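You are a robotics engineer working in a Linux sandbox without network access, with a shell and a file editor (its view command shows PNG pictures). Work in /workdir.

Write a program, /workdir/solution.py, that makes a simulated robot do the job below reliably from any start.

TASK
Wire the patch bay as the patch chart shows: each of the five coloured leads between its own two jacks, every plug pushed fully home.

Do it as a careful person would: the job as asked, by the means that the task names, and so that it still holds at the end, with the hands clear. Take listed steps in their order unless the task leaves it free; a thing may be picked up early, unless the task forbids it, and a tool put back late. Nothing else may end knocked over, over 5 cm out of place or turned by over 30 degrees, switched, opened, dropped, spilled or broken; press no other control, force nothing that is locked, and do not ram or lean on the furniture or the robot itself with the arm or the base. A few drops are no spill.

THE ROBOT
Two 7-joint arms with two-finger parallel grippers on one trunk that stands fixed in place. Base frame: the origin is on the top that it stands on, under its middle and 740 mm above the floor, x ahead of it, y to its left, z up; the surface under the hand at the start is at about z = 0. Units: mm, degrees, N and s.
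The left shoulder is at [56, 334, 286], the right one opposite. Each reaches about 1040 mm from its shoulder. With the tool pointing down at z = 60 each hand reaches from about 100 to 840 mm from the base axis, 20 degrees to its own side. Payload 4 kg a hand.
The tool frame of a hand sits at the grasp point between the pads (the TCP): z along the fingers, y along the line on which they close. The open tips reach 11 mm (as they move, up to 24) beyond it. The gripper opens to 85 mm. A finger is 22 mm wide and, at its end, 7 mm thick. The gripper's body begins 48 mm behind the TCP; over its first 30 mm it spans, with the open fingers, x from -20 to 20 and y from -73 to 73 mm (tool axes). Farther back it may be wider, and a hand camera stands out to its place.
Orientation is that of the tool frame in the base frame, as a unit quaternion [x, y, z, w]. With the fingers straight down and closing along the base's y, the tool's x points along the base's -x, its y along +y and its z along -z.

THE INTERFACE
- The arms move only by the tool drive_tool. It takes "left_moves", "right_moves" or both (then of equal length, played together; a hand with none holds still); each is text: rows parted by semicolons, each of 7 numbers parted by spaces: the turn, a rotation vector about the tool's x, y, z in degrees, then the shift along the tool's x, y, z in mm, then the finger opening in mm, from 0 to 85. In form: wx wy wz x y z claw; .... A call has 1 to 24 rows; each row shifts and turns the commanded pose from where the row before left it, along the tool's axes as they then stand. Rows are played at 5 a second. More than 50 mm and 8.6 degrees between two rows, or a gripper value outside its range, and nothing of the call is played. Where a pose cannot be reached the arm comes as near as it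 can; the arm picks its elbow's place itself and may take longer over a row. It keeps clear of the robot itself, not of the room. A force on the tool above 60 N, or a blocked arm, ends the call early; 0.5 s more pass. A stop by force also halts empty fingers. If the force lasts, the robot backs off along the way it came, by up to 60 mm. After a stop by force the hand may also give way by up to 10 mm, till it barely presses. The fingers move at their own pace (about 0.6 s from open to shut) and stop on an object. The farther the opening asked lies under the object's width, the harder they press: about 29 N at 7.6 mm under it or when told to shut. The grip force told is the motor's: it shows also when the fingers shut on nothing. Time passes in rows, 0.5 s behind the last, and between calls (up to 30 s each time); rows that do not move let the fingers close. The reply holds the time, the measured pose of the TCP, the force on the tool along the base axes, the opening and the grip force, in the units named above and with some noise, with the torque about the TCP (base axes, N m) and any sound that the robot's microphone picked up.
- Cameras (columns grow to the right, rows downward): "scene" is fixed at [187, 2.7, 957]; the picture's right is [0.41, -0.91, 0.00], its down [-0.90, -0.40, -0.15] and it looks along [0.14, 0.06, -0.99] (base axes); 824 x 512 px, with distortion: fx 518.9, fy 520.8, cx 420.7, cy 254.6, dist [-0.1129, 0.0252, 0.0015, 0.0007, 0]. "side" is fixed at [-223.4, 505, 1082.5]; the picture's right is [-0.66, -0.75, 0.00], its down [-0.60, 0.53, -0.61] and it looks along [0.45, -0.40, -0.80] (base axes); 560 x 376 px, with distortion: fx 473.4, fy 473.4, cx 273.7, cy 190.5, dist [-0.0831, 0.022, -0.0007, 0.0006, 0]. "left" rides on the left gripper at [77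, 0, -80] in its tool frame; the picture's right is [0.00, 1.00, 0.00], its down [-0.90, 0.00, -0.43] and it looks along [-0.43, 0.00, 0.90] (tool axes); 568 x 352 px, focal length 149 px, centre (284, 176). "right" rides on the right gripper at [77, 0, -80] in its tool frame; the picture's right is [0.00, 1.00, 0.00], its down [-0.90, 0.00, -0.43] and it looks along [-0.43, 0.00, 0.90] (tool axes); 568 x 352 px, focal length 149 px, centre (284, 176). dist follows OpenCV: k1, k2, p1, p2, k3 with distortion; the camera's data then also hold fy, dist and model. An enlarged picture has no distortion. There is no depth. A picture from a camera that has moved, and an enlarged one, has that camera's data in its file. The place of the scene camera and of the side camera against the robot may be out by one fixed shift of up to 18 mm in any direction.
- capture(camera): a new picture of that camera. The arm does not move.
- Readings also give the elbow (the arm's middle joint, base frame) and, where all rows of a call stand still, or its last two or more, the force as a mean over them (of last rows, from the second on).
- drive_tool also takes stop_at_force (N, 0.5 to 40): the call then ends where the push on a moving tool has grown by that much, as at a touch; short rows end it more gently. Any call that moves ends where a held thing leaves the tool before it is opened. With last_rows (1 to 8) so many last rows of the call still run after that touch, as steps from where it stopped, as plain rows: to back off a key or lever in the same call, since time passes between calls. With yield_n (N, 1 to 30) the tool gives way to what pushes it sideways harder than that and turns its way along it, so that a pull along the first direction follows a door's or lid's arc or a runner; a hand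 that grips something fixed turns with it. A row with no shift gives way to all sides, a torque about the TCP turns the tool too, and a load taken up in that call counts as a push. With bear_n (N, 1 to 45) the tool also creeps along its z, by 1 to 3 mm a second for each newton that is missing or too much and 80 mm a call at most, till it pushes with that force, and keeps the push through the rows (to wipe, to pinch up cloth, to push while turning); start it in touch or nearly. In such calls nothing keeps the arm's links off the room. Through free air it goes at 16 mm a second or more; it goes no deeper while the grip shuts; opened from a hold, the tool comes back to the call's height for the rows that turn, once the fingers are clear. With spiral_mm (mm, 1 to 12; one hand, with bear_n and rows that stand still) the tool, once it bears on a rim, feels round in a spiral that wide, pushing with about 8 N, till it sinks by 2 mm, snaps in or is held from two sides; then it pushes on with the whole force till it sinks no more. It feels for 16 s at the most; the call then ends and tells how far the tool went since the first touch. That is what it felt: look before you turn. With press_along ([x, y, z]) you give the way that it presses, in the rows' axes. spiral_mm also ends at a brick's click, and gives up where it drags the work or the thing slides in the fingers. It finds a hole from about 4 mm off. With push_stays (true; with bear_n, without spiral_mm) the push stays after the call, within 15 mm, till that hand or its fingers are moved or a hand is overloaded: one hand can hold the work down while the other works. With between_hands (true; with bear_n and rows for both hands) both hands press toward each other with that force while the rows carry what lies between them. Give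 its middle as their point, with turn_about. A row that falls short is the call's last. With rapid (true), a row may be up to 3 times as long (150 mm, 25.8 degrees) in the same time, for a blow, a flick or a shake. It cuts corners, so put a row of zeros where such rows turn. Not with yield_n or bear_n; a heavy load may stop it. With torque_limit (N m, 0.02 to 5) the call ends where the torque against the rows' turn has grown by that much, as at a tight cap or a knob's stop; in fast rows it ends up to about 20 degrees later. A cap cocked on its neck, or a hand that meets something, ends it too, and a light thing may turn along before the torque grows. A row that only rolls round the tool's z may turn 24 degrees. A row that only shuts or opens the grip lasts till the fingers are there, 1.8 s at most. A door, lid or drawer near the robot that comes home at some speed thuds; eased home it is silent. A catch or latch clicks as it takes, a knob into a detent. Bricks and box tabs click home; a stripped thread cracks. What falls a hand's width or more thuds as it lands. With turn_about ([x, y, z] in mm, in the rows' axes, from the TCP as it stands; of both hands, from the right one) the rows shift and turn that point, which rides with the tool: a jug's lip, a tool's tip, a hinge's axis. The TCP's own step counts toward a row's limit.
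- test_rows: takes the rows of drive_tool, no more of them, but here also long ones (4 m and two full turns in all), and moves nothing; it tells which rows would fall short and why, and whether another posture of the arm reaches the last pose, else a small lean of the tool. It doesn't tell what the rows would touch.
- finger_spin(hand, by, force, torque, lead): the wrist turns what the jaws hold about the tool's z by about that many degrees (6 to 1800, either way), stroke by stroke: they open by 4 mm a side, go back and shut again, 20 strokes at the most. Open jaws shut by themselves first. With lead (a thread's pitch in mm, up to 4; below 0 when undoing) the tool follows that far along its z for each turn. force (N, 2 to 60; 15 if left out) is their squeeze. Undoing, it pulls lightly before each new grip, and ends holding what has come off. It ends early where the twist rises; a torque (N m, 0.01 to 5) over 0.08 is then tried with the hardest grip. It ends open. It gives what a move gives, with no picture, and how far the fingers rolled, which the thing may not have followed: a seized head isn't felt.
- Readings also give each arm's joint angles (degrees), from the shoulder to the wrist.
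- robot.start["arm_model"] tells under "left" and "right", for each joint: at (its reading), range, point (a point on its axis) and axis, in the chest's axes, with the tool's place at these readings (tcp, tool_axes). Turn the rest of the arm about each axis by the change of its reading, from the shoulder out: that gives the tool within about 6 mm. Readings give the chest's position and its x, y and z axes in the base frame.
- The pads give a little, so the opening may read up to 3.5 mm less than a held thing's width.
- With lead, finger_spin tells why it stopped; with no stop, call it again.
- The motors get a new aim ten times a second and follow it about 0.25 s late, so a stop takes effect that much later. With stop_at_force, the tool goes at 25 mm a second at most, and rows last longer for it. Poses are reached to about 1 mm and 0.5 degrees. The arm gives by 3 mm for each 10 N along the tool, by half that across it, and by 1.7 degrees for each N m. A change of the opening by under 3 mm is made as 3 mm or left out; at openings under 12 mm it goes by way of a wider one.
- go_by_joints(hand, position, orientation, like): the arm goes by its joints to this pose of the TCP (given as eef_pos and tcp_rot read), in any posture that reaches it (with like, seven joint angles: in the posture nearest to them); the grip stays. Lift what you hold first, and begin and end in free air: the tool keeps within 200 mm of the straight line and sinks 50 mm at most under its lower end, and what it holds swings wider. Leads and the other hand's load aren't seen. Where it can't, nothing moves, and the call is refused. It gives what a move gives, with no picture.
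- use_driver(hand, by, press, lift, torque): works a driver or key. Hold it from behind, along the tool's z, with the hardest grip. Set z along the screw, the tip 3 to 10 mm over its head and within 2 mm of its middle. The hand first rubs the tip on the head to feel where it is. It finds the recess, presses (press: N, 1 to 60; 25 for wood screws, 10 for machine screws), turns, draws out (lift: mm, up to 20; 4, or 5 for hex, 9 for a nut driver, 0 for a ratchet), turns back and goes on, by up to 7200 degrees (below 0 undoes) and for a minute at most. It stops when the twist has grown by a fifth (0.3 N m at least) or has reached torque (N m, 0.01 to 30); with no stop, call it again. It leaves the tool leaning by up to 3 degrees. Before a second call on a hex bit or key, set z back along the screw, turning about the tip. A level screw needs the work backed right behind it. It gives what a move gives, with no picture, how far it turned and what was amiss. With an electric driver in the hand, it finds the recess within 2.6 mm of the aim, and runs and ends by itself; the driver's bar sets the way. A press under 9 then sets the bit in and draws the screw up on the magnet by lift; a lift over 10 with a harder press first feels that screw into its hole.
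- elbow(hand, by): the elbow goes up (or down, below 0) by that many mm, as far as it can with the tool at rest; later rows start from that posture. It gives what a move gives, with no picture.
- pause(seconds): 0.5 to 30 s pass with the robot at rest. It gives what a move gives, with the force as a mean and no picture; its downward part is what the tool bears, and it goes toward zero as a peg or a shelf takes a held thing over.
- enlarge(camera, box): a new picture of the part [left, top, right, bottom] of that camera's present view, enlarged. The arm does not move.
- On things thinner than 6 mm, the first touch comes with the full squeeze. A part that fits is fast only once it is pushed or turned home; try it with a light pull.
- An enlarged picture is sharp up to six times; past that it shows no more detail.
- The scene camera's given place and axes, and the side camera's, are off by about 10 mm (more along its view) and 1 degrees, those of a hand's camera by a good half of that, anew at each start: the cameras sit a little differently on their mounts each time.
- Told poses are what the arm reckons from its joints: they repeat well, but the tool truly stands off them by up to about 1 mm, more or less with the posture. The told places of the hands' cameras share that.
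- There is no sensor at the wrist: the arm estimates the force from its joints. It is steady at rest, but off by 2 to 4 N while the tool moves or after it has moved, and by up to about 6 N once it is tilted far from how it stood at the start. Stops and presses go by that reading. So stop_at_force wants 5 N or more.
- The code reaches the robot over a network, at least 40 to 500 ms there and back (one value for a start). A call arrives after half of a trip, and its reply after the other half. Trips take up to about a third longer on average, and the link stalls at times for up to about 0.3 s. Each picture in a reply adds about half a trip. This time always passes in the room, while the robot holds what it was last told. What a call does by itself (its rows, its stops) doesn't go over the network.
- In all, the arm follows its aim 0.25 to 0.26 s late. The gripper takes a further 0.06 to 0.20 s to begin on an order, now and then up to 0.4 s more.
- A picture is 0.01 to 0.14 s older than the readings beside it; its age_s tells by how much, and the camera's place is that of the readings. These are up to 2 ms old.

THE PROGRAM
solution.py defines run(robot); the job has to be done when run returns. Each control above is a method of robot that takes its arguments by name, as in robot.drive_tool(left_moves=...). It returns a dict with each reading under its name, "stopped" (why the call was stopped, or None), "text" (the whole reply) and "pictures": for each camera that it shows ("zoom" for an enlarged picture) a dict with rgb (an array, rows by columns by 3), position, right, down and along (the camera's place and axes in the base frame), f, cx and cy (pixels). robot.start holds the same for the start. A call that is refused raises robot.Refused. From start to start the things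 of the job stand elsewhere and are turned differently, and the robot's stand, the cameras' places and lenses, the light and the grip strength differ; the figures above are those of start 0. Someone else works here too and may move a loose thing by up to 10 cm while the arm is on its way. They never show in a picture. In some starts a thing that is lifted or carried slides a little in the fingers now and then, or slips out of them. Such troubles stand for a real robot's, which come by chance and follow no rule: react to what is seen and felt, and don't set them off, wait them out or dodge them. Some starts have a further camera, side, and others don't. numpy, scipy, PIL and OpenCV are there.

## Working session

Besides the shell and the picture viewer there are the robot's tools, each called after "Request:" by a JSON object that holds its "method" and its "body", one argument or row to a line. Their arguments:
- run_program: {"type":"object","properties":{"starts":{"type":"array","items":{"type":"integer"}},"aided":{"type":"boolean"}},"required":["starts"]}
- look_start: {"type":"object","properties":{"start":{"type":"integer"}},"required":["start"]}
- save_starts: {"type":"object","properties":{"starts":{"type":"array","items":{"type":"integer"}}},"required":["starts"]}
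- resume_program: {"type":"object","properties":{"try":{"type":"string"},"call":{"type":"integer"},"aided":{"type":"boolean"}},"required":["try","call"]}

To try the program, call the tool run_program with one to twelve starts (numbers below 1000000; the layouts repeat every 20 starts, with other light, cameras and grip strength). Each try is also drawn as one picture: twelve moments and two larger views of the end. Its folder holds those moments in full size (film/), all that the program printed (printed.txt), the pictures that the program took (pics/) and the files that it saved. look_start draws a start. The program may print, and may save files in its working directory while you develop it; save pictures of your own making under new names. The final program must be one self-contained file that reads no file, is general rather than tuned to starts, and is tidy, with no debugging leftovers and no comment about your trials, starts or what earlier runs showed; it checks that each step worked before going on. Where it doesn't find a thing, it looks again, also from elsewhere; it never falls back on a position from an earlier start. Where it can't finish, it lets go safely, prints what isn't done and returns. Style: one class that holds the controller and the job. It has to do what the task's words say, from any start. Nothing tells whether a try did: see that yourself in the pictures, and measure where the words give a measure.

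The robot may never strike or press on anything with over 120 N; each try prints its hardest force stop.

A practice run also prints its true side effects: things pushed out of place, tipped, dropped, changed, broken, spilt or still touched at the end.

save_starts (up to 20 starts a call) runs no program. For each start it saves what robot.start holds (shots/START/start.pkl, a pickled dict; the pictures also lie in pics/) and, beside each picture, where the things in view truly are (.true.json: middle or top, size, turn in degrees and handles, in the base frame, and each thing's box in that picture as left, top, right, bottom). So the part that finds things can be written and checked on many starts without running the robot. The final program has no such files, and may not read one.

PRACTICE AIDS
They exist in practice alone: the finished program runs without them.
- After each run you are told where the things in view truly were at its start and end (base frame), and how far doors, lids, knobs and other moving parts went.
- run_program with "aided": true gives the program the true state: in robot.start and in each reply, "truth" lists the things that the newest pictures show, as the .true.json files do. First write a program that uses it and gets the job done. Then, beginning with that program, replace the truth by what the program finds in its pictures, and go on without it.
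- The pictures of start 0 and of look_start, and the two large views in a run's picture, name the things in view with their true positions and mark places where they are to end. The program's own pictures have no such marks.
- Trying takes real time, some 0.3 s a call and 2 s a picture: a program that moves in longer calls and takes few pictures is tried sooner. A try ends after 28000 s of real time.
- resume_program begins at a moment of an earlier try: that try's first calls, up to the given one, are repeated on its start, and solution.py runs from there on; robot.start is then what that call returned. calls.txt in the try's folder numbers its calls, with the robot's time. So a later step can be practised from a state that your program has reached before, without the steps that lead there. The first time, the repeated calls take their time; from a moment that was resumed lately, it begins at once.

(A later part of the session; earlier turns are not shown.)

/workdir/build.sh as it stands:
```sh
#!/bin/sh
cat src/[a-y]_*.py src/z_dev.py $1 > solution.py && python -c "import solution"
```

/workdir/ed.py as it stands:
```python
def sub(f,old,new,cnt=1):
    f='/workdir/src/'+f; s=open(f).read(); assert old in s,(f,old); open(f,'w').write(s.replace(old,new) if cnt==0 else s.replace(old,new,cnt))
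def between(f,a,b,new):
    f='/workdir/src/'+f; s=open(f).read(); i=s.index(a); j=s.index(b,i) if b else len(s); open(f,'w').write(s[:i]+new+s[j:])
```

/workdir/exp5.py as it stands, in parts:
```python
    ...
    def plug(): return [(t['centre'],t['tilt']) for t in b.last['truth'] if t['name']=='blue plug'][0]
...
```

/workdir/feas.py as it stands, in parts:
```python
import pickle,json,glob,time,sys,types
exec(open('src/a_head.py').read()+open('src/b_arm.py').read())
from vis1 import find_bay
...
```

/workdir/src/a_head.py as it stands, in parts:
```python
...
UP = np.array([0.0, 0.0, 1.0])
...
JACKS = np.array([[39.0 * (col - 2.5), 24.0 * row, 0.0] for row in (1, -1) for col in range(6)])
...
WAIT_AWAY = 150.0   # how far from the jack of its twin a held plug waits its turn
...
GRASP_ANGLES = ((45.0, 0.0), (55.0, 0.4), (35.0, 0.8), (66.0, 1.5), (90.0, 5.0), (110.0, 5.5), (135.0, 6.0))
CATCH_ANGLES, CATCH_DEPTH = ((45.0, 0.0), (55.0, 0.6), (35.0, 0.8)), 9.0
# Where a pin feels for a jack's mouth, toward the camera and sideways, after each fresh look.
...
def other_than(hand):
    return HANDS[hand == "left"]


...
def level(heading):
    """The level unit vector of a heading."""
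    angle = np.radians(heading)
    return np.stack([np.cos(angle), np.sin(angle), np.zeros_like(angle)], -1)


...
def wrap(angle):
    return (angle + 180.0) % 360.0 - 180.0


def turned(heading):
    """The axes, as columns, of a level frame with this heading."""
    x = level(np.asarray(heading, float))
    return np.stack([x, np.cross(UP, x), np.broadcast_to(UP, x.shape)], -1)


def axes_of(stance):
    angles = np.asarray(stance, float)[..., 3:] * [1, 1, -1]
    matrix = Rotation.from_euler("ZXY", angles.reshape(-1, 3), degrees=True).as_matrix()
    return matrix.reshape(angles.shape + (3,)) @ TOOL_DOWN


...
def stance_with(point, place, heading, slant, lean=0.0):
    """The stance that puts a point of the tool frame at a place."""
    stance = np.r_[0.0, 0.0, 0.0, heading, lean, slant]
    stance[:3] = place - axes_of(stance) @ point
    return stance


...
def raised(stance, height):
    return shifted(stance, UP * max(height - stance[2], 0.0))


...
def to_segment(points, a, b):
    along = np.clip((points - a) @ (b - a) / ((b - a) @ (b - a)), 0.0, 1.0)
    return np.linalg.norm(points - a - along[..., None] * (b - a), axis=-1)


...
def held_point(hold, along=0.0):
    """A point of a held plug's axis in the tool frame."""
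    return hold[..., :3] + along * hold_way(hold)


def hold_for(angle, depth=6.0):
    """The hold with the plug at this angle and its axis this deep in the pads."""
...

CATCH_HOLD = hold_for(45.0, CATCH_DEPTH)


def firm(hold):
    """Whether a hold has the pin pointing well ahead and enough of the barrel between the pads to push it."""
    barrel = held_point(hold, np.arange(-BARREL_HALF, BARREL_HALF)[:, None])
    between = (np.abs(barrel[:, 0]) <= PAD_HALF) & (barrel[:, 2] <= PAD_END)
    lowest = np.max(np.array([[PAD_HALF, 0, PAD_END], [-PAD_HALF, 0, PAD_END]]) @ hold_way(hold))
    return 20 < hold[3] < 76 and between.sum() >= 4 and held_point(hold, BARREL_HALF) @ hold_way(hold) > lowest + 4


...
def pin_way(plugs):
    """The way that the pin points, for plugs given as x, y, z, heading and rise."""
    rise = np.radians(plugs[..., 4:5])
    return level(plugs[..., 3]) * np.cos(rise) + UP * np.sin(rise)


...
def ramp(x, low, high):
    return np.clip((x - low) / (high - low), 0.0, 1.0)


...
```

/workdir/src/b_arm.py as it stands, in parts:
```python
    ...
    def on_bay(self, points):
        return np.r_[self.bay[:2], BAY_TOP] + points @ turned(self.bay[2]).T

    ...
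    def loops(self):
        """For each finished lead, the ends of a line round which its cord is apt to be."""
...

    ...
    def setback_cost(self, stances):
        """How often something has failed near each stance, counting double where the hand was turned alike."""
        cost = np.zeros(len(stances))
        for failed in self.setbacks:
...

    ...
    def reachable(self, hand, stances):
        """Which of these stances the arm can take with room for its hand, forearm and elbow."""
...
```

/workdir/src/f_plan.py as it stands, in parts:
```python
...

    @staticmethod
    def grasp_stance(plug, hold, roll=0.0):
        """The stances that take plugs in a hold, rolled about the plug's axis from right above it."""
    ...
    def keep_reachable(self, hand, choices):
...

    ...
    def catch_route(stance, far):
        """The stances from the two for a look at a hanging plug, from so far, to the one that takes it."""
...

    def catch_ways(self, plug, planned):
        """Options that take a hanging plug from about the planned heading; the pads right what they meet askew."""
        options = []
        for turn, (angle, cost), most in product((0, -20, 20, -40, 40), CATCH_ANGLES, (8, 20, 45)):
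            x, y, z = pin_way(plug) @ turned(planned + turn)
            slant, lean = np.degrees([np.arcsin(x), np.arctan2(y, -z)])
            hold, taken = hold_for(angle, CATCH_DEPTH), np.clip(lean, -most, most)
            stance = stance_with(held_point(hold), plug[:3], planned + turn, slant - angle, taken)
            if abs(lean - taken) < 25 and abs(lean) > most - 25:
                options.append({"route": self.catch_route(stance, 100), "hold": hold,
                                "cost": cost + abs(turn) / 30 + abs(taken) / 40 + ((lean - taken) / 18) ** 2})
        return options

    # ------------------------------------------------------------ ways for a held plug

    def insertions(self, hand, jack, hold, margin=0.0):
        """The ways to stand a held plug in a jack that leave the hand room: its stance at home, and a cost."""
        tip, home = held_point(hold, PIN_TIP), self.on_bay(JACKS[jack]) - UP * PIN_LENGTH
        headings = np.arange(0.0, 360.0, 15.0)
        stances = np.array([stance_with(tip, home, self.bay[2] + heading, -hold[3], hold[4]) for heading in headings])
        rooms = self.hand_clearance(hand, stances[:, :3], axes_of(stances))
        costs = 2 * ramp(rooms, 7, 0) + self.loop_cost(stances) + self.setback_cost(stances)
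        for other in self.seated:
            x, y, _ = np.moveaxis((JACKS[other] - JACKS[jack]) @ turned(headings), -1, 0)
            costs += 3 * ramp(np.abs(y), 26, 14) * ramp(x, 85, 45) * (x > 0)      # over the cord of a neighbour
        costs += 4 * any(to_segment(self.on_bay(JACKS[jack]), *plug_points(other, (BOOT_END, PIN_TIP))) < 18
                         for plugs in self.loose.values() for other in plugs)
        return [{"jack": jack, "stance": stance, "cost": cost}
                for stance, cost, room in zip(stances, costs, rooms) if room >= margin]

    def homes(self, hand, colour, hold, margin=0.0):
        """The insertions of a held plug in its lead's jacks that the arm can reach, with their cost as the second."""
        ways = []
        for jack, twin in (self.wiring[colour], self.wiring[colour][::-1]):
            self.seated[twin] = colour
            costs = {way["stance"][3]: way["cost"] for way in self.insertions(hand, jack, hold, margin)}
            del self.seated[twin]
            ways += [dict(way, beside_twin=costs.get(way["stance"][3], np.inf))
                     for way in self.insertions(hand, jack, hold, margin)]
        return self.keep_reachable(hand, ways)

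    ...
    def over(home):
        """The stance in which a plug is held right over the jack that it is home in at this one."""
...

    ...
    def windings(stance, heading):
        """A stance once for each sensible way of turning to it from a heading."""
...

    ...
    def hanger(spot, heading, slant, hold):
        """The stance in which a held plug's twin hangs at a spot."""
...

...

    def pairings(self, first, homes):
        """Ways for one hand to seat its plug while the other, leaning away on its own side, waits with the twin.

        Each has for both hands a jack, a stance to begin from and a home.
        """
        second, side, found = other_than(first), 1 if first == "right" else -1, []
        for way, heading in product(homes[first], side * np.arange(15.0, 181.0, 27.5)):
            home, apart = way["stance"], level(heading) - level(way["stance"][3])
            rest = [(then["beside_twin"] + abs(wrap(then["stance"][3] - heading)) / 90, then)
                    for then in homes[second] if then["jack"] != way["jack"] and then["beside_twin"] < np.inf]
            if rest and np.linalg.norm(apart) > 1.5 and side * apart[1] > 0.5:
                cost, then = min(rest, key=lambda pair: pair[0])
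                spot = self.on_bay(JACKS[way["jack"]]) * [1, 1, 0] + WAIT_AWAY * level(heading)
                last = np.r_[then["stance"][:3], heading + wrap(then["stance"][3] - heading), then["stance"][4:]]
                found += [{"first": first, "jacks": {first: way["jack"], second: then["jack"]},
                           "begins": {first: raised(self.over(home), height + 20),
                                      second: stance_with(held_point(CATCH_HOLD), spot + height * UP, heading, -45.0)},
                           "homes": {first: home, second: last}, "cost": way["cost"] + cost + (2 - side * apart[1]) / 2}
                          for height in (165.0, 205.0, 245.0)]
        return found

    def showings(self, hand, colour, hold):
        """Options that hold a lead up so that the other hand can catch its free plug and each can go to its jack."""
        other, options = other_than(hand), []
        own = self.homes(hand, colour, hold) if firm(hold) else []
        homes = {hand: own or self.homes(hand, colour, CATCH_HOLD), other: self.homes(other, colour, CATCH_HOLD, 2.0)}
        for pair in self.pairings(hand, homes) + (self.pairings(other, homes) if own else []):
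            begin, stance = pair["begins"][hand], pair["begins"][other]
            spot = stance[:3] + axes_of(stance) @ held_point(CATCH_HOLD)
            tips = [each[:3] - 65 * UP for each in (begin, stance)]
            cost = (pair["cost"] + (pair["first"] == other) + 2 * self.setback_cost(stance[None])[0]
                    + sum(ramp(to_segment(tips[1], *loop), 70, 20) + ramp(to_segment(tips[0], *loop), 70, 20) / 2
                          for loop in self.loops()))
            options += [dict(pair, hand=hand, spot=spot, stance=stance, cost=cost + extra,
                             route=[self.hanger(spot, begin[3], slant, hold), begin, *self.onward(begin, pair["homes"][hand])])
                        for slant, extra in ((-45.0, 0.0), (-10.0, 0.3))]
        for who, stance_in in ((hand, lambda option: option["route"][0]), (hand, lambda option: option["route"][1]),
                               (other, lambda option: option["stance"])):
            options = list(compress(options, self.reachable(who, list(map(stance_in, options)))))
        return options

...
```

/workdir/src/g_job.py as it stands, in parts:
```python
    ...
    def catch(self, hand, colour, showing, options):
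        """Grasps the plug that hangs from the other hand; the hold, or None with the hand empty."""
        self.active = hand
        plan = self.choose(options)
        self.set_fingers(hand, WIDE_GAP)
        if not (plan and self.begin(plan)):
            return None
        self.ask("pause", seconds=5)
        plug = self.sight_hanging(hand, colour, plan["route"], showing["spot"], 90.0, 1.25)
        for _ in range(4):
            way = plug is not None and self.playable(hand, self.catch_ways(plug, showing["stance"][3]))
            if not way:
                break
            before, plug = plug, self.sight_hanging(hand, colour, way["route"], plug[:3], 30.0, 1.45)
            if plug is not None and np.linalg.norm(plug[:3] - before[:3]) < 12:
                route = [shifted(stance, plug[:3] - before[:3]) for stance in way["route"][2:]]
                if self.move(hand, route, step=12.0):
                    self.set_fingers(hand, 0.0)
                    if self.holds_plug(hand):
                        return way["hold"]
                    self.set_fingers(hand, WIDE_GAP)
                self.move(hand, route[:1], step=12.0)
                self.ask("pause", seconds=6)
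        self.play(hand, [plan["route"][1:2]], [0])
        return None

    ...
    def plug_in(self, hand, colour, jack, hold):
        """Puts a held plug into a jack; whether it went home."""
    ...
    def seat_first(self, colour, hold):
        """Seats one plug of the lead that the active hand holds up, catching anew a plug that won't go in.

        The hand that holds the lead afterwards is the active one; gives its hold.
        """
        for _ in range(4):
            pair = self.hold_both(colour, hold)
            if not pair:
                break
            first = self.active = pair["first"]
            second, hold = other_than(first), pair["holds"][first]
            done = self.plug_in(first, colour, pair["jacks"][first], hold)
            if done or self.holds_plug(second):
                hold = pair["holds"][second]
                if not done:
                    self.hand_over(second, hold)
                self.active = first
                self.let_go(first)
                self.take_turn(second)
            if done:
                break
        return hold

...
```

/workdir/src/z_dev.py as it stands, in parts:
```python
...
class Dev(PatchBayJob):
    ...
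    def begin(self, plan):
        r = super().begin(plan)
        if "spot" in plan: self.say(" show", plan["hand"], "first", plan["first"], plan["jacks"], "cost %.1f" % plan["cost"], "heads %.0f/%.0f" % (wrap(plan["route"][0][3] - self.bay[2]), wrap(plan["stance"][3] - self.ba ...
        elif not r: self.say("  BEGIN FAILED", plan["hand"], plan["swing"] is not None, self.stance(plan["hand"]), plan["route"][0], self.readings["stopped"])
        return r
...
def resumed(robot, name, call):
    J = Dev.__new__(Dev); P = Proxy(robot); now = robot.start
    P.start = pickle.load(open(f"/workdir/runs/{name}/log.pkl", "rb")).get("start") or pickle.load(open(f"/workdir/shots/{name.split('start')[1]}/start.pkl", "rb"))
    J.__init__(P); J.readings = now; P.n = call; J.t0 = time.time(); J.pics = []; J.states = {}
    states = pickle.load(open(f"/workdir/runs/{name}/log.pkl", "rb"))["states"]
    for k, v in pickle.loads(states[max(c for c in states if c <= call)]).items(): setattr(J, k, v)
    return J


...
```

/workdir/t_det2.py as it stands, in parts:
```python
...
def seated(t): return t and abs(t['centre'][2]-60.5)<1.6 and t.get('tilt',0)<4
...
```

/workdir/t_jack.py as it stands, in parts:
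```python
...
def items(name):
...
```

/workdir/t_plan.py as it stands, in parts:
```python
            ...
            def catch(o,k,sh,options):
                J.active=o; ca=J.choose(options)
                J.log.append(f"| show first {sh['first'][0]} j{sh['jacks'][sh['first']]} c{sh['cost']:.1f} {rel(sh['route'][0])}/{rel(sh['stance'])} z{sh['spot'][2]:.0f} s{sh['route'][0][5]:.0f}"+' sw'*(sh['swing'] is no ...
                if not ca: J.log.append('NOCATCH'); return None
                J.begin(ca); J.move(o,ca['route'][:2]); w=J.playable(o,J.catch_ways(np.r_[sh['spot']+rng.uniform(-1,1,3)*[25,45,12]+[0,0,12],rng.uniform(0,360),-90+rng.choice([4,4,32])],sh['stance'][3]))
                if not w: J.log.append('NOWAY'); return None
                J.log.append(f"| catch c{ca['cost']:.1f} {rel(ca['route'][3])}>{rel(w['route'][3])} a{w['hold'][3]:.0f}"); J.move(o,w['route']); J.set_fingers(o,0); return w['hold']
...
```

```bash
cd /workdir; cat > /tmp/e.py <<'E'
import sys; sys.path.insert(0,'/workdir')
from ed import *
sub('f_plan.py','return [{"jack": jack, "stance": stance, "cost": cost}','return [{"jack": jack, "hold": hold, "stance": stance, "cost": cost}')
between('f_plan.py','    def homes(','    @staticmethod\n    def over(','''    def homes(self, hand, colour, hold, margin=0.0, extra=0.0):
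        """The insertions of a held plug in its lead's jacks that the arm can reach, with their cost as the second."""
        ways = []
        for jack, twin in (self.wiring[colour], self.wiring[colour][::-1]):
            self.seated[twin] = colour
            costs = {way["stance"][3]: way["cost"] for way in self.insertions(hand, jack, hold, margin)}
            del self.seated[twin]
            ways += [dict(way, cost=way["cost"] + extra, beside_twin=costs.get(way["stance"][3], np.inf) + extra)
                     for way in self.insertions(hand, jack, hold, margin)]
        return self.keep_reachable(hand, ways)

    def catch_homes(self, hand, colour):
        """The same for a plug that is yet to be caught, at the usual angle or a steeper one."""
        return [way for angle, cost in CATCH_ANGLES[:2]
                for way in self.homes(hand, colour, hold_for(angle, CATCH_DEPTH), 2.0, cost)]

''')
sub('a_head.py','((45.0, 0.0), (55.0, 0.6), (35.0, 0.8)), 9.0','((45.0, 0.0), (35.0, 0.6), (55.0, 0.8)), 9.0')
sub('a_head.py','''CATCH_HOLD = hold_for(45.0, CATCH_DEPTH)


''','')
between('f_plan.py','    def pairings(',None,'''    def pairings(self, first, homes):
        """Ways for one hand to seat its plug while the other, leaning away on its own side, waits with the twin.

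        Each has for both hands a stance to begin from and an insertion.
        """
        second, side, found = other_than(first), 1 if first == "right" else -1, []
        for way, heading in product(homes[first], side * np.arange(15.0, 181.0, 27.5)):
            home, apart = way["stance"], level(heading) - level(way["stance"][3])
            rest = [(then["beside_twin"] + abs(wrap(then["stance"][3] - heading)) / 90, then)
                    for then in homes[second] if then["jack"] != way["jack"] and then["beside_twin"] < np.inf]
            if rest and np.linalg.norm(apart) > 1.5 and side * apart[1] > 0.5:
                cost, then = min(rest, key=lambda pair: pair[0])
                spot, hold = self.on_bay(JACKS[way["jack"]]) * [1, 1, 0] + WAIT_AWAY * level(heading), then["hold"]
                last = np.r_[then["stance"][:3], heading + wrap(then["stance"][3] - heading), then["stance"][4:]]
                found += [{"first": first, "ways": {first: way, second: dict(then, stance=last)},
                           "begins": {first: raised(self.over(home), height + 20),
                                      second: stance_with(held_point(hold), spot + height * UP, heading, -min(hold[3], 45))},
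                           "cost": way["cost"] + cost + (2 - side * apart[1]) / 2} for height in (165.0, 205.0, 245.0)]
        return found

    def showings(self, hand, colour, hold):
        """Options that hold a lead up so that the other hand can catch its free plug and each can go to its jack.

        If this hand's hold doesn't do for a jack, it has to let go and catch its plug anew.
        """
        other, options = other_than(hand), []
        anew = [dict(way, cost=way["cost"] + 5, beside_twin=np.inf, anew=True) for way in self.catch_homes(hand, colour)]
        homes = {hand: anew + (self.homes(hand, colour, hold) if firm(hold) else []), other: self.catch_homes(other, colour)}
        for pair in self.pairings(hand, homes) + self.pairings(other, homes):
            begin, stance = pair["begins"][hand], pair["begins"][other]
            spot = stance[:3] + axes_of(stance) @ held_point(pair["ways"][other]["hold"])
            tips = [each[:3] - 65 * UP for each in (begin, stance)]
            cost = (pair["cost"] + (pair["first"] == other) + 2 * self.setback_cost(stance[None])[0]
                    + sum(ramp(to_segment(tips[1], *loop), 70, 20) + ramp(to_segment(tips[0], *loop), 70, 20) / 2
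                          for loop in self.loops()))
            onward = [] if "anew" in pair["ways"][hand] else self.onward(begin, pair["ways"][hand]["stance"])
            options += [dict(pair, hand=hand, spot=spot, stance=stance, cost=cost + extra,
                             route=[self.hanger(spot, begin[3], slant, hold), begin, *onward])
                        for slant, extra in ((-45.0, 0.0), (-10.0, 0.3))]
        options = sorted(options, key=lambda option: option["cost"])[:1500]
        for who, stance_in in ((hand, lambda option: option["route"][0]), (hand, lambda option: option["route"][1]),
                               (other, lambda option: option["stance"])):
            options = list(compress(options, self.reachable(who, list(map(stance_in, options)))))
        return options

    def catches(self, hand, colour, showing):
        """Options that look at the plug which the other hand lets hang, take it and can go on to its jack."""
        planned, meant, options = showing["stance"][3], showing["ways"][hand], []
        price = "cost" if hand == showing["first"] else "beside_twin"
        homes = [way for way in self.homes(hand, colour, meant["hold"], 2.0)
                 if way["jack"] == meant["jack"] and way[price] < meant[price] + 1.5]
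        for turn in (0, -20, 20, -40, 40):
            stance = stance_with(held_point(meant["hold"]), showing["spot"], planned + turn, -meant["hold"][3])
            cost = abs(turn) / 20 + self.setback_cost(stance[None])[0]
            options += [{"hand": hand, "route": self.catch_route(stance, 150), "later": self.onward(stance, home),
                         "cost": cost + way[price] + abs(home[3] - stance[3]) / 60}
                        for way in homes for home in self.windings(way["stance"], planned)]
        return options
''')
between('f_plan.py','    def catch_ways(','    # ------------------------------------------------------------ ways for a held plug','''    def catch_ways(self, plug, planned):
        """Options that take a hanging plug much as in a planned stance; the pads right what they meet askew."""
        options = []
        for turn, (angle, _), most in product((0, -20, 20, -40, 40), CATCH_ANGLES, (8, 20, 45)):
            x, y, z = pin_way(plug) @ turned(planned[3] + turn)
            slant, lean = np.degrees([np.arcsin(x), np.arctan2(y, -z)])
            hold, taken = hold_for(angle, CATCH_DEPTH), np.clip(lean, -most, most)
            stance = stance_with(held_point(hold), plug[:3], planned[3] + turn, slant - angle, taken)
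            cost = abs(angle + planned[5]) / 5 + abs(turn) / 30 + abs(taken) / 40 + ((lean - taken) / 18) ** 2
            if abs(lean - taken) < 25 and abs(lean) > most - 25:
                options.append({"route": self.catch_route(stance, 100), "hold": hold, "cost": cost})
        return options

''')
sub('g_job.py','self.catch_ways(plug, showing["stance"][3])','self.catch_ways(plug, showing["stance"])')
sub('g_job.py','done = self.plug_in(first, colour, pair["jacks"][first], hold)','''way = pair["ways"][first]
            done = "anew" not in way and self.plug_in(first, colour, way["jack"], hold)''')
sub('z_dev.py','plan["jacks"]','{h[0]: (w["jack"], round(wrap(w["stance"][3] - self.bay[2])), int(w["hold"][3]), "anew" * ("anew" in w)) for h, w in plan["ways"].items()}')
E
python /tmp/e.py; grep -n "CATCH_HOLD" src/*; sed -i "s/sh\['jacks'\]\[sh\['first'\]\]/sh['ways'][sh['first']]['jack']/; s/,sh\['stance'\]\[3\]))/,sh['stance']))/" t_plan.py
export OMP_NUM_THREADS=1 OPENBLAS_NUM_THREADS=1; (ORD=gbrwy timeout 560 python t_plan.py 1 2 5 7 4 0 3 6 8 11 > /tmp/p1.txt 2>&1 &) ; ORD=bgrwy timeout 560 python t_plan.py 1 2 5 7 4 0 3 6 8 11 > /tmp/p2.txt 2>&1; sleep 10; cut -c1-250 /tmp/p2.txt; grep "start\|green\|blue" /tmp/p1.txt | cut -c1-250
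```

```text
start 1
  blue   r c0.1 a45 r0 h-78 lift480 | show first r j2 c1.4 60/-105 z165 s-45 sw | catch c1.1 -105>-105 a45 | in2 60 | in7 -120  6s
  green  l c0.9 a45 r0 h-9 lift480 | show first l j8 c5.2 -105/5 z245 s-10 sw | catch c1.6 5>5 a45 | in8 -105 | in3 0  4s
  red    l c0.6 a55 r0 h-132 lift480 | show first l j0 c0.3 -150/33 z165 s-45 | catch c2.3 13>13 a45 | in0 -150 | in10 30  4s
  white  l c1.9 a55 r6 h-121 lift420 | show first r j11 c6.2 -50/60 z251 s-45 sw | catch c0.8 60>40 a45 | in11 60 | in1 60  6s
  yellow l c1.6 a45 r0 h-85 lift480 | show first l j6 c1.6 -135/60 z245 s-45 sw | catch c2.8 20>20 a45 | in6 -135 | in5 60  4s
start 2
  blue   r c1.6 a66 r0 h-96 lift480 | show first r j2 c1.5 45/-101 z165 s-45 sw | catch c0.8 -101>-121 a45 | in2 45 | in7 -105  4s
  green  l c2.9 a66 r0 h-25 lift480 | show first l j8 c3.1 -105/36 z245 s-45 sw | catch c2.0 36>36 a35 | in8 -105 | in3 45  4s
  red    l c0.1 a45 r0 h-107 lift480 | show first l j0 c1.0 -135/36 z165 s-45 | catch c2.2 16>-4 a45 | in0 -135 | in10 30  4s
  white  l c4.7 a66 r6 h-84 lift480 | show first r j11 c7.7 -156/30 z183 s-45 sw | catch c0.8 30>30 a55 | in11 30 | in1 -180  4s
  yellow r c1.2 a45 r0 h-101 lift480 | show first r j5 c1.4 15/-128 z245 s-45 sw | catch c1.0 -128>-128 a45 | in5 15 | in6 -135  5s
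start 5
  blue   r c0.7 a55 r0 h-100 lift480 | show first r j2 c1.9 30/-76 z245 s-45 sw | catch c1.4 -96>-76 a45 | in2 30 | in7 -90  5s
  green  l c1.4 a55 r0 h-1 lift480 | show first l j8 c1.7 -105/62 z245 s-45 sw | catch c2.9 22>22 a45 | in8 -105 | in3 60  4s
  red    l c0.5 a55 r0 h-90 lift480 | show first l j0 c0.5 -135/34 z165 s-45 | catch c2.0 14>14 a45 | in0 -135 | in10 30  7s
  white  l c5.1 a90 r0 h-68 lift480 FAILED ValueError('too many values to unpack (expected 1)')  3s
  yellow r c0.8 a45 r0 h-97 lift480 | show first r j5 c1.5 30/-130 z245 s-45 sw | catch c0.4 -130>-110 a45 | in5 30 | in6 -135  5s
start 7
  blue   r c0.1 a45 r0 h-60 lift480 | show first r j2 c1.4 60/-122 z165 s-45 sw | catch c0.8 -122>-122 a45 | in2 60 | in7 -120  6s
  green  l c0.6 a45 r0 h3 lift480 | show first l j8 c2.8 -105/42 z165 s-10 | catch c2.9 2>2 a45 | in8 -105 | in3 0  5s
  red    l c0.7 a45 r0 h-100 lift480 | show first l j0 c1.0 -120/15 z245 s-45 sw | catch c1.5 -5>-25 a45 | in0 -120 | in10 0  6s
  white  l c1.2 a55 r0 h-78 lift480 | show first r j11 c8.6 -122/30 z251 s-45 sw | catch c1.6 30>50 a45 | in11 30 | in1 -180  6s
  yellow l c1.9 a55 r0 h-100 lift480 | show first l j6 c1.6 -120/42 z245 s-45 sw NOWAY | show first l j6 c0.4 -135/42 z165 s-45 | catch c2.8 2>2 a45 | in6 -135 | in5 0 SETB1 7s
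start 4
  blue   r c0.7 a55 r0 h-79 lift480 | show first r j2 c1.6 30/169 z165 s-45 sw | catch c0.7 169>169 a45 | in2 30 | in7 150  4s
  green  l c1.9 a55 r0 h34 lift480 | show first r j8 c4.7 141/15 z251 s-45 sw | catch c2.3 15>15 a45 | in8 -90 | in3 120 SETB1 5s
  red    l c1.2 a45 r0 h-55 lift480 | show first l j0 c1.4 165/29 z165 s-45 sw | catch c1.3 29>29 a45 | in0 165 | in10 45  4s
  white  l c2.2 a66 r0 h-66 lift480 | show first l j1 c7.2 -180/29 z245 s-45 sw | catch c1.1 29>29 a45 | in1 -180 | in11 45 SETB1 5s
  yellow r c1.5 a45 r0 h-78 lift480 | show first r j5 c1.6 30/141 z245 s-45 | catch c3.3 -179>161 a45 | in5 45 | in6 165  4s
start 0
  blue   r c0.5 a45 r0 h-92 lift480 | show first r j2 c1.6 15/160 z165 s-45 sw | catch c1.1 160>160 a45 | in2 15 | in7 150  5s
  green  l c0.7 a45 r0 h0 lift480 | show first l j8 c3.5 -90/20 z165 s-45 | catch c0.4 20>20 a45 | in8 -60 | in3 15  4s
  red    l c1.2 a45 r0 h-90 lift280 | show first l j0 c0.8 165/20 z245 s-45 sw | catch c0.9 20>20 a45 | in0 165 | in10 30  5s
  white  r c4.5 a66 r-6 h-108 lift480 | show first r j11 c2.2 30/133 z165 s-45 sw | catch c3.1 153>153 a45 | in11 30 | in1 90  4s
  yellow l c2.6 a55 r0 h-50 lift480 | show first l j6 c1.4 165/48 z245 s-45 sw | catch c1.4 28>28 a45 | in6 165 | in5 45  4s
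start 3
  blue   r c0.3 a45 r0 h-107 lift480 | show first r j7 c1.5 30/153 z165 s-45 sw | catch c0.6 153>153 a45 | in7 30 | in2 150  5s
  green  l c0.4 a45 r0 h-18 lift480 | show first l j3 c2.9 105/-70 z245 s-45 sw | catch c6.7 -50>-50 a35 | in3 105 | in8 -60  3s
  red    l c1.1 a45 r0 h-91 lift280 | show first l j0 c1.0 135/13 z245 s-45 sw | catch c1.0 13>13 a45 | in0 135 | in10 30  5s
  white  l c0.5 a45 r0 h-91 lift480 | show first r j11 c3.3 126/15 z251 s-45 sw | catch c0.5 15>15 a45 | in11 30 | in1 105  5s
  yellow r c1.2 a55 r0 h-100 lift480 | show first r j5 c2.3 30/-124 z245 s-45 sw NOWAY | show first l j6 c2.4 13/-90 z251 s-45 | catch c6.7 -110>-110 a45 | in6 -90 | in5 15 SETB3 9s
start 6
  blue   r c1.0 a55 r0 h-88 lift480 | show first r j2 c1.7 30/158 z165 s-45 sw | catch c0.5 158>158 a45 | in2 30 | in7 150  5s
  green  l c1.3 a55 r0 h10 lift480 | show first l j3 c5.6 -90/18 z165 s-10 sw | catch c4.8 18>18 a45 | in3 -75 | in8 -15 MISS15  3s
  red    l c0.6 a55 r0 h-103 lift420 | show first l j0 c0.8 165/-9 z165 s-45 | catch c1.6 11>31 a45 | in0 165 | in10 15  6s
  white  r c1.9 a55 r0 h-67 lift480 | show first r j11 c2.3 15/131 z245 s-45 sw | catch c4.9 151>151 a45 | in11 15 | in1 105  4s
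  yellow l c2.3 a55 r0 h-74 lift480 | show first l j6 c1.6 165/46 z245 s-45 sw | catch c2.5 6>46 a45 | in6 165 | in5 45  5s
start 8
  blue   r c0.9 a55 r0 h-96 lift480 | show first r j2 c1.8 30/-178 z205 s-45 sw | catch c3.3 -138>-138 a45 | in2 30 | in7 -180  4s
  green  l c3.7 a55 r0 h4 lift420 | show first l j8 c2.4 -105/42 z245 s-45 sw | catch c2.6 22>62 a35 | in8 -105 | in3 45  5s
  red    l c0.9 a45 r0 h-97 lift480 | show first l j0 c0.4 -150/14 z165 s-45 | catch c1.7 -6>-6 a45 | in0 -150 | in10 15  7s
  white  l c1.9 a66 r0 h-77 lift480 | show first l j11 c5.3 -120/42 z245 s-45 | catch c5.0 22>22 a45 | in11 -120 | in1 75  6s
  yellow l c3.8 a55 r-6 h-63 lift480 | show first l j6 c1.5 -120/42 z245 s-45 sw NOWAY | show first l j6 c0.3 -135/42 z165 s-45 | catch c2.5 22>22 a45 | in6 -135 | in5 45 SETB1 9s
start 11
  blue   r c0.5 a55 r0 h-79 lift480 | show first l j7 c2.6 39/-135 z183 s-45 sw | catch c0.7 -135>-135 a45 | in7 -135 | in2 45  6s
  green  l c2.0 a66 r0 h-11 lift480 | show first l j8 c2.1 -90/39 z245 s-45 sw | catch c0.9 39>39 a45 | in8 -90 | in3 45  6s
  red    l c3.4 a66 r0 h-69 lift480 | show first l j0 c0.5 -120/39 z165 s-45 | catch c2.0 19>39 a55 | in0 -120 | in10 75  6s
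  white  l c5.3 a90 r0 h-68 lift480 FAILED ValueError('too many values to unpack (expected 1)')  3s
  yellow r c1.6 a55 r0 h-87 lift480 | show first r j5 c1.9 15/-126 z245 s-45 sw | catch c2.4 -126>-126 a45 | in5 15 | in6 -120  5s
start 1
  green  l c1.2 a45 r0 h-9 lift480 | show first l j8 c1.1 -150/33 z165 s-45 sw | catch c1.4 33>33 a45 | in8 -150 | in3 30  5s
  blue   r c0.6 a45 r0 h-78 lift480 | show first l j7 c3.1 33/-150 z251 s-45 sw | catch c0.7 -150>-150 a45 | in7 -150 | in2 75  5s
start 2
  green  l c2.6 a55 r0 h-25 lift480 | show first l j8 c3.7 -105/64 z165 s-45 sw | catch c3.5 24>24 a45 | in8 -120 | in3 60 SETB1 6s
  blue   r c2.5 a66 r0 h-96 lift480 FAILED ValueError('too many values to unpack (expected 1)')  2s
start 5
  green  l c1.7 a55 r0 h-1 lift480 | show first l j8 c1.3 -135/62 z245 s-45 sw | catch c3.6 22>22 a35 | in8 -135 | in3 60  6s
  blue   r c0.9 a55 r0 h-100 lift480 | show first l j7 c4.7 34/-150 z183 s-45 sw | catch c1.4 -130>-150 a45 | in7 -150 | in2 60  5s
start 7
  green  l c1.2 a45 r0 h3 lift480 | show first l j8 c1.2 -135/15 z165 s-45 sw | catch c2.7 15>15 a45 | in8 -135 | in3 15  5s
  blue   r c2.2 a55 r0 h-60 lift480 | show first r j2 c7.8 75/-95 z165 s-45 sw | catch c1.3 -115>-115 a45 | show first l j7 c0.8 -120/42 z245 s-45 NOWAY | show first l j7 c0.9 -135/42 z165 s-45 | catch c5.9 2>2 a45 | in7 -135 | in2 75 SETB1 8s
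start 4
  green  l c1.7 a66 r0 h34 lift480 | show first l j3 c4.2 135/-26 z245 s-45 sw | catch c3.4 -66>-66 a35 | in3 135 | in8 -45 SETB2 11s
  blue   r c1.1 a55 r0 h-79 lift480 | show first l j7 c3.9 56/165 z251 s-45 sw | catch c0.7 165>165 a45 | in7 150 | in2 75  6s
start 0
  green  l c0.6 a45 r0 h0 lift480 | show first l j8 c1.3 150/20 z165 s-45 sw | catch c0.5 20>20 a45 | in8 150 | in3 15  7s
  blue   r c0.9 a45 r0 h-92 lift480 | show first r j7 c2.1 -90/133 z165 s-45 sw NOCATCH | show first r j7 c2.0 -75/160 z245 s-45 | catch c0.9 160>-180 a45 | in7 -90 | in2 165 SETB1 6s
start 3
  green  l c0.2 a45 r0 h-18 lift480 | show first l j8 c1.3 135/13 z165 s-45 sw | catch c0.6 13>13 a45 | in8 135 | in3 15  5s
  blue   r c0.7 a45 r0 h-107 lift480 | show first l j7 c3.5 13/135 z251 s-45 sw | catch c0.6 135>135 a45 | in7 135 | in2 75  3s
start 6
  green  r c2.0 a66 r0 h10 lift480 | show first r j3 c1.7 45/-119 z245 s-45 sw NOCATCH | show first r j3 c0.5 45/-174 z165 s-45 | catch c1.7 166>-174 a45 | in3 45 | in8 165 SETB1 8s
  blue   l c1.6 a55 r0 h-88 lift420 | show first l j2 c2.0 150/-64 z245 s-45 sw | catch c3.2 -64>-64 a45 | in2 150 | in7 -75  4s
start 8
  green  l c1.7 a55 r0 h4 lift480 | show first l j8 c1.3 -135/42 z165 s-45 sw | catch c3.0 2>2 a45 | in8 -135 | in3 0  4s
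  blue   r c0.8 a55 r0 h-96 lift480 FAILED ValueError('too many values to unpack (expected 1)')  2s
start 11
  green  l c2.8 a66 r0 h-11 lift480 | show first l j8 c1.4 -120/66 z245 s-45 sw | catch c3.5 26>26 a45 | in8 -120 | in3 60  6s
  blue   r c1.4 a55 r0 h-79 lift480 | show first l j7 c4.7 39/-150 z183 s-45 sw | catch c1.4 -130>-150 a45 | in7 -150 | in2 60  4s
```

```bash
cd /workdir; export OMP_NUM_THREADS=1 OPENBLAS_NUM_THREADS=1; (ORD=rwbgy timeout 560 python t_plan.py 1 2 5 7 4 0 3 6 8 11 > /tmp/p1.txt 2>&1 &) ; ORD=rwgby timeout 560 python t_plan.py 1 2 5 7 4 0 3 6 8 11 > /tmp/p2.txt 2>&1; sleep 10; cut -c1-250 /tmp/p1.txt; grep "start\|green\|blue" /tmp/p2.txt | cut -c1-250
```

```text
start 1
  red    l c0.2 a45 r0 h-132 lift480 | show first l j10 c0.3 -150/60 z165 s-45 | catch c3.7 20>20 a45 | in10 -150 | in0 15  6s
  white  l c1.9 a55 r6 h-121 lift480 | show first l j1 c1.3 -105/33 z205 s-45 NOWAY | show first l j1 c1.4 -105/5 z245 s-45 sw | catch c1.1 5>-15 a45 | in1 -105 | in11 15 SETB1 9s
  blue   r c0.7 a55 r0 h-78 lift480 | show first r j2 c2.4 60/-105 z165 s-45 sw | catch c0.7 -105>-105 a45 | in2 60 | in7 -120  5s
  green  l c0.6 a45 r0 h-9 lift480 | show first l j8 c4.7 -105/60 z245 s-45 sw | catch c3.6 20>20 a45 | in8 -105 | in3 60  4s
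  yellow r c1.2 a45 r0 h-85 lift480 | show first r j5 c1.4 60/-132 z165 s-45 sw | catch c0.3 -132>-132 a45 | in5 60 | in6 -135  5s
start 2
  red    l c0.1 a45 r0 h-107 lift480 | show first l j10 c0.7 -135/64 z165 s-45 | catch c4.3 24>24 a45 | in10 -135 | in0 60  6s
  white  l c2.8 a66 r0 h-84 lift480 | show first l j1 c0.7 -105/36 z245 s-45 | catch c2.0 16>16 a45 | in1 -105 | in11 75  5s
  blue   r c2.6 a66 r0 h-96 lift480 | show first r j2 c2.1 45/-101 z245 s-45 sw | catch c0.8 -101>-101 a45 | in2 45 | in7 -105  4s
  green  l c2.1 a55 r0 h-25 lift480 | show first l j8 c4.0 -105/64 z245 s-45 sw | catch c3.4 24>44 a55 | in8 -105 | in3 60  5s
  yellow r c1.1 a45 r0 h-101 lift480 | show first r j5 c1.4 15/-128 z245 s-45 sw | catch c0.4 -128>-128 a45 | in5 15 | in6 -135  6s
start 5
  red    l c0.5 a55 r0 h-90 lift480 | show first l j0 c0.2 -135/34 z165 s-45 | catch c2.4 -6>-6 a35 | in0 -135 | in10 30  5s
  white  l c5.1 a90 r0 h-68 lift480 | show first l j1 c5.9 -90/34 z245 s-45 | catch c3.0 14>14 a45 | show first r j11 c1.2 30/-103 z245 s-45 | catch c1.2 -103>-103 a45 | in11 30 | in1 -90  8s
  blue   l c1.8 a55 r0 h-100 lift480 | show first l j7 c2.1 -135/34 z165 s-45 sw | catch c5.3 14>-6 a45 | in7 -135 | in2 0 SETB3 10s
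  green  l c1.0 a55 r0 h-1 lift480 | show first l j8 c2.7 -105/34 z165 s-10 sw | catch c3.9 -6>14 a45 | in8 -105 | in3 30 SETB1 7s
  yellow r c0.7 a45 r0 h-97 lift480 FAILED ValueError('too many values to unpack (expected 1)') PARKFAIL 6s
start 7
  red    l c0.1 a45 r0 h-100 lift480 | show first l j0 c0.5 -135/42 z165 s-45 | catch c2.9 22>22 a45 | in0 -135 | in10 45  7s
  white  l c1.5 a55 r0 h-78 lift480 | show first l j1 c0.7 -105/42 z245 s-45 | catch c3.2 2>2 a45 | in1 -105 | in11 0  5s
  blue   r c0.3 a45 r0 h-64 lift480 | show first r j2 c1.9 60/-95 z245 s-45 sw | catch c0.5 -95>-95 a45 | in2 60 | in7 -105  4s
  green  l c0.6 a45 r0 h3 lift480 | show first l j8 c3.5 -105/15 z245 s-45 sw | catch c6.7 -5>-5 a35 | in8 -105 | in3 15 SETB1 6s
  yellow r c1.2 a55 r0 h-100 lift480 | show first r j5 c2.3 30/-122 z205 s-45 sw | catch c0.3 -122>-122 a45 | in5 30 | in6 -120  5s
start 4
  red    l c0.2 a45 r0 h-55 lift480 | show first l j0 c1.5 165/29 z165 s-45 sw | catch c0.7 29>29 a45 | in0 165 | in10 45  7s
  white  l c2.0 a66 r0 h-66 lift480 | show first l j11 c5.9 105/-54 z245 s-45 sw NOCATCH | show first r j1 c4.7 169/45 z251 s-45 sw | catch c0.5 45>45 a45 | in1 45 | in11 120 SETB2 9s
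  blue   r c0.9 a55 r0 h-79 lift480 FAILED AssertionError() | show first r j2 c3.0 45/-164 z245 s-45 sw | catch c7.3 156>-164 a45 | in2 45 | NOIN 8s
  green  r c2.6 a66 r0 h34 lift480 | show first r j3 c2.5 45/-164 z245 s-45 | catch c5.8 176>176 a35 | in3 45 | in8 90 SETB1 4s
  yellow l c2.0 a66 r0 h-78 lift360 | show first l j6 c1.4 165/29 z245 s-45 sw | catch c0.6 29>49 a45 | in6 165 | in5 30  4s
start 0
  red    l c0.8 a55 r0 h-90 lift480 | show first l j0 c1.6 165/20 z165 s-45 sw | catch c0.6 20>20 a45 | in0 165 | in10 30  6s
  white  r c2.4 a66 r0 h-108 lift480 | show first r j11 c2.1 30/133 z165 s-45 sw | catch c3.0 153>173 a45 | in11 30 | in1 90  5s
  blue   r c1.1 a45 r0 h-92 lift480 | show first r j7 c2.6 -60/133 z245 s-45 sw | catch c4.0 173>173 a45 | in7 -60 | in2 90  7s
  green  l c0.9 a45 r0 h0 lift480 | show first l j8 c4.2 -90/48 z165 s-45 | catch c1.9 28>8 a45 | in8 -60 | in3 45  5s
  yellow r c2.5 a55 r0 h-50 lift480 | show first r j5 c1.8 15/160 z245 s-45 sw | catch c1.5 160>160 a45 | in5 15 | in6 165  5s
start 3
  red    l c0.3 a45 r0 h-91 lift280 | show first l j0 c1.6 135/13 z165 s-45 sw | catch c0.7 13>13 a45 | in0 135 | in10 30  6s
  white  l c0.8 a45 r0 h-91 lift480 | show first r j11 c3.0 126/15 z251 s-45 sw | catch c0.5 15>15 a45 | in11 30 | in1 105  6s
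  blue   l c2.1 a66 r0 h-107 lift420 FAILED AssertionError() | show first l j2 c4.7 120/13 z165 s-45 sw | catch c5.2 13>13 a45 | in2 120 | NOIN 8s
  green  l c0.6 a45 r0 h-18 lift480 | show first r j8 c5.1 126/-45 z250 s-45 sw | catch c5.1 -25>-25 a35 | in8 15 | in3 105 SETB3 8s
  yellow r c1.7 a55 r0 h-100 lift480 FAILED ValueError('too many values to unpack (expected 1)') | show first l j6 c3.4 40/-90 z251 s-45 sw NOCATCH 14s
start 6
  red    l c0.6 a45 r0 h-103 lift280 | show first l j10 c1.2 165/18 z165 s-45 | catch c0.5 18>18 a45 | in10 165 | in0 15  6s
  white  r c1.9 a55 r0 h-67 lift480 | show first r j11 c2.9 15/131 z165 s-10 sw | catch c4.1 151>171 a45 | in11 15 | in1 105 SETB2 8s
  blue   l c1.6 a55 r0 h-88 lift480 | show first l j2 c4.7 -90/18 z165 s-45 | catch c3.4 18>18 a45 | in2 -90 | in7 -15 SETB1 6s
  green  l c1.8 a55 r0 h10 lift480 | show first l j8 c9.9 -90/46 z165 s-45 | catch c3.5 6>6 a45 | show first r j3 c1.4 30/-119 z245 s-45 | catch c7.1 -119>-139 a35 | in3 30 | in8 -90  9s
  yellow l c1.9 a55 r0 h-74 lift480 | show first l j6 c1.6 165/46 z245 s-45 sw | catch c2.5 6>26 a45 | in6 165 | in5 45  4s
start 8
  red    l c0.1 a45 r0 h-97 lift480 | show first l j10 c0.8 -150/14 z245 s-45 sw | catch c2.1 14>14 a45 | in10 -150 | in0 0  6s
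  white  l c1.6 a55 r0 h-77 lift480 | show first l j1 c0.7 -105/42 z245 s-45 NOWAY | show first l j1 c0.6 -105/14 z245 s-45 | catch c1.4 -6>-6 a45 | in1 -105 | in11 15 SETB1 9s
  blue   r c2.0 a66 r0 h-96 lift480 | show first r j2 c2.8 45/-96 z245 s-45 sw | catch c0.9 -96>-96 a45 | in2 45 | in7 -105  3s
  green  l c1.0 a55 r0 h4 lift480 | show first l j8 c2.7 -105/42 z245 s-45 sw NOWAY | show first l j8 c2.5 -105/14 z165 s-45 | catch c3.9 54>34 a45 | in8 -105 | in3 15 SETB2 8s
  yellow r c3.0 a66 r0 h-63 lift480 | show first r j5 c1.3 0/-123 z245 s-45 sw | catch c2.3 -123>-123 a45 | in5 0 | in6 -120  5s
start 11
  red    l c3.0 a66 r0 h-69 lift480 | show first l j0 c0.2 -120/39 z165 s-45 | catch c2.6 -1>-1 a45 | in0 -120 | in10 45  4s
  white  l c5.3 a90 r0 h-68 lift480 | show first l j1 c5.9 -90/39 z245 s-45 | catch c2.6 -1>19 a45 | show first r j11 c1.1 45/-99 z245 s-45 | catch c1.1 -99>-99 a45 | in11 45 | in1 -90  6s
  blue   l c1.8 a55 r0 h-79 lift480 | show first l j7 c1.9 -120/39 z245 s-45 sw | catch c1.7 39>39 a45 | in7 -120 | in2 45  3s
  green  l c2.1 a66 r0 h-11 lift480 | show first l j8 c2.2 -90/39 z245 s-45 sw | catch c3.1 -1>-1 a45 | in8 -90 | in3 45  6s
  yellow r c1.2 a55 r0 h-87 lift420 FAILED ValueError('too many values to unpack (expected 1)')  4s
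start 1
  green  l c0.6 a45 r0 h-9 lift480 | show first l j8 c1.5 -135/60 z245 s-45 sw | catch c3.9 20>20 a45 | in8 -135 | in3 60  6s
  blue   r c1.2 a45 r0 h-78 lift480 | show first l j7 c3.3 33/-135 z251 s-45 sw | catch c0.3 -135>-135 a45 | in7 -135 | in2 75  4s
start 2
  green  l c2.2 a55 r0 h-25 lift480 | show first l j8 c2.5 -150/64 z165 s-10 sw | catch c3.1 24>24 a45 | in8 -150 | in3 60 SETB2 11s
  blue   r c2.5 a66 r0 h-96 lift480 FAILED ValueError('too many values to unpack (expected 1)')  2s
start 5
  green  l c1.5 a55 r0 h-1 lift480 | show first l j8 c2.0 -120/7 z245 s-45 sw | catch c4.6 27>7 a45 | in8 -120 | in3 15 SETB1 9s
  blue   r c1.7 a55 r0 h-100 lift480 FAILED ValueError('too many values to unpack (expected 1)')  4s
start 7
  green  l c0.6 a45 r0 h3 lift480 | show first l j8 c1.8 -120/15 z245 s-45 sw | catch c4.0 35>-5 a35 | in8 -120 | in3 15 SETB1 10s
  blue   r c1.5 a45 r0 h-64 lift480 | show first r j2 c3.2 75/-95 z165 s-45 sw | catch c1.3 -115>-95 a45 | in2 75 | in7 -105  5s
start 4
  green  l c1.7 a66 r0 h34 lift480 | show first l j3 c8.9 150/1 z245 s-45 sw | catch c9.3 21>21 a45 | show first r j3 c2.6 45/-109 z245 s-45 sw NOCATCH | show first r j3 c2.4 45/-164 z245 s-45 | catch c5.2 -164>176 a35 | in3 45 | in8 150 SETB3 15s
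  blue   r c0.9 a55 r0 h-79 lift480 | show first r j2 c4.6 75/-109 z245 s-45 sw | catch c8.4 -109>-89 a45 | in2 75 | in7 -75  6s
start 0
  green  l c1.1 a45 r0 h0 lift480 | show first l j3 c2.6 120/-62 z245 s-45 sw | catch c3.0 -62>-62 a35 | in3 120 | in8 -60  6s
  blue   r c1.0 a45 r0 h-92 lift480 | show first r j7 c3.2 -75/133 z245 s-45 | catch c4.4 173>173 a45 | in7 -90 | in2 90  4s
start 3
  green  l c0.3 a45 r0 h-18 lift480 FAILED AssertionError() | show first l j3 c3.0 120/-14 z245 s-45 sw | catch c8.0 6>6 a45 | in3 120 | NOIN 10s
  blue   r c1.0 a45 r0 h-107 lift360 FAILED ValueError('too many values to unpack (expected 1)')  12s
start 6
  green  l c1.9 a55 r0 h10 lift480 | show first l j3 c8.1 -105/18 z165 s-10 sw | catch c6.0 18>18 a45 | in3 -105 | in8 -165  5s
  blue   r c1.7 a55 r0 h-88 lift480 FAILED AssertionError() | show first r j7 c3.1 -90/131 z245 s-45 | catch c5.2 171>151 a55 | in7 -105 | NOIN 4s
start 8
  green  l c1.0 a55 r0 h4 lift480 | show first l j8 c1.5 -120/42 z245 s-45 sw | catch c3.1 22>22 a45 | in8 -120 | in3 30  5s
  blue   r c2.7 a66 r0 h-96 lift480 | show first r j2 c8.9 75/-96 z165 s-45 sw | catch c1.4 -116>-136 a45 | show first l j7 c1.2 -120/42 z245 s-45 | catch c5.1 22>22 a45 | in7 -120 | in2 75  5s
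start 11
  green  l c2.6 a66 r0 h-11 lift480 | show first l j8 c1.5 -120/66 z245 s-45 sw | catch c3.7 26>26 a45 | in8 -120 | in3 60  4s
  blue   r c1.1 a55 r0 h-79 lift420 FAILED ValueError('too many values to unpack (expected 1)')  2s
```

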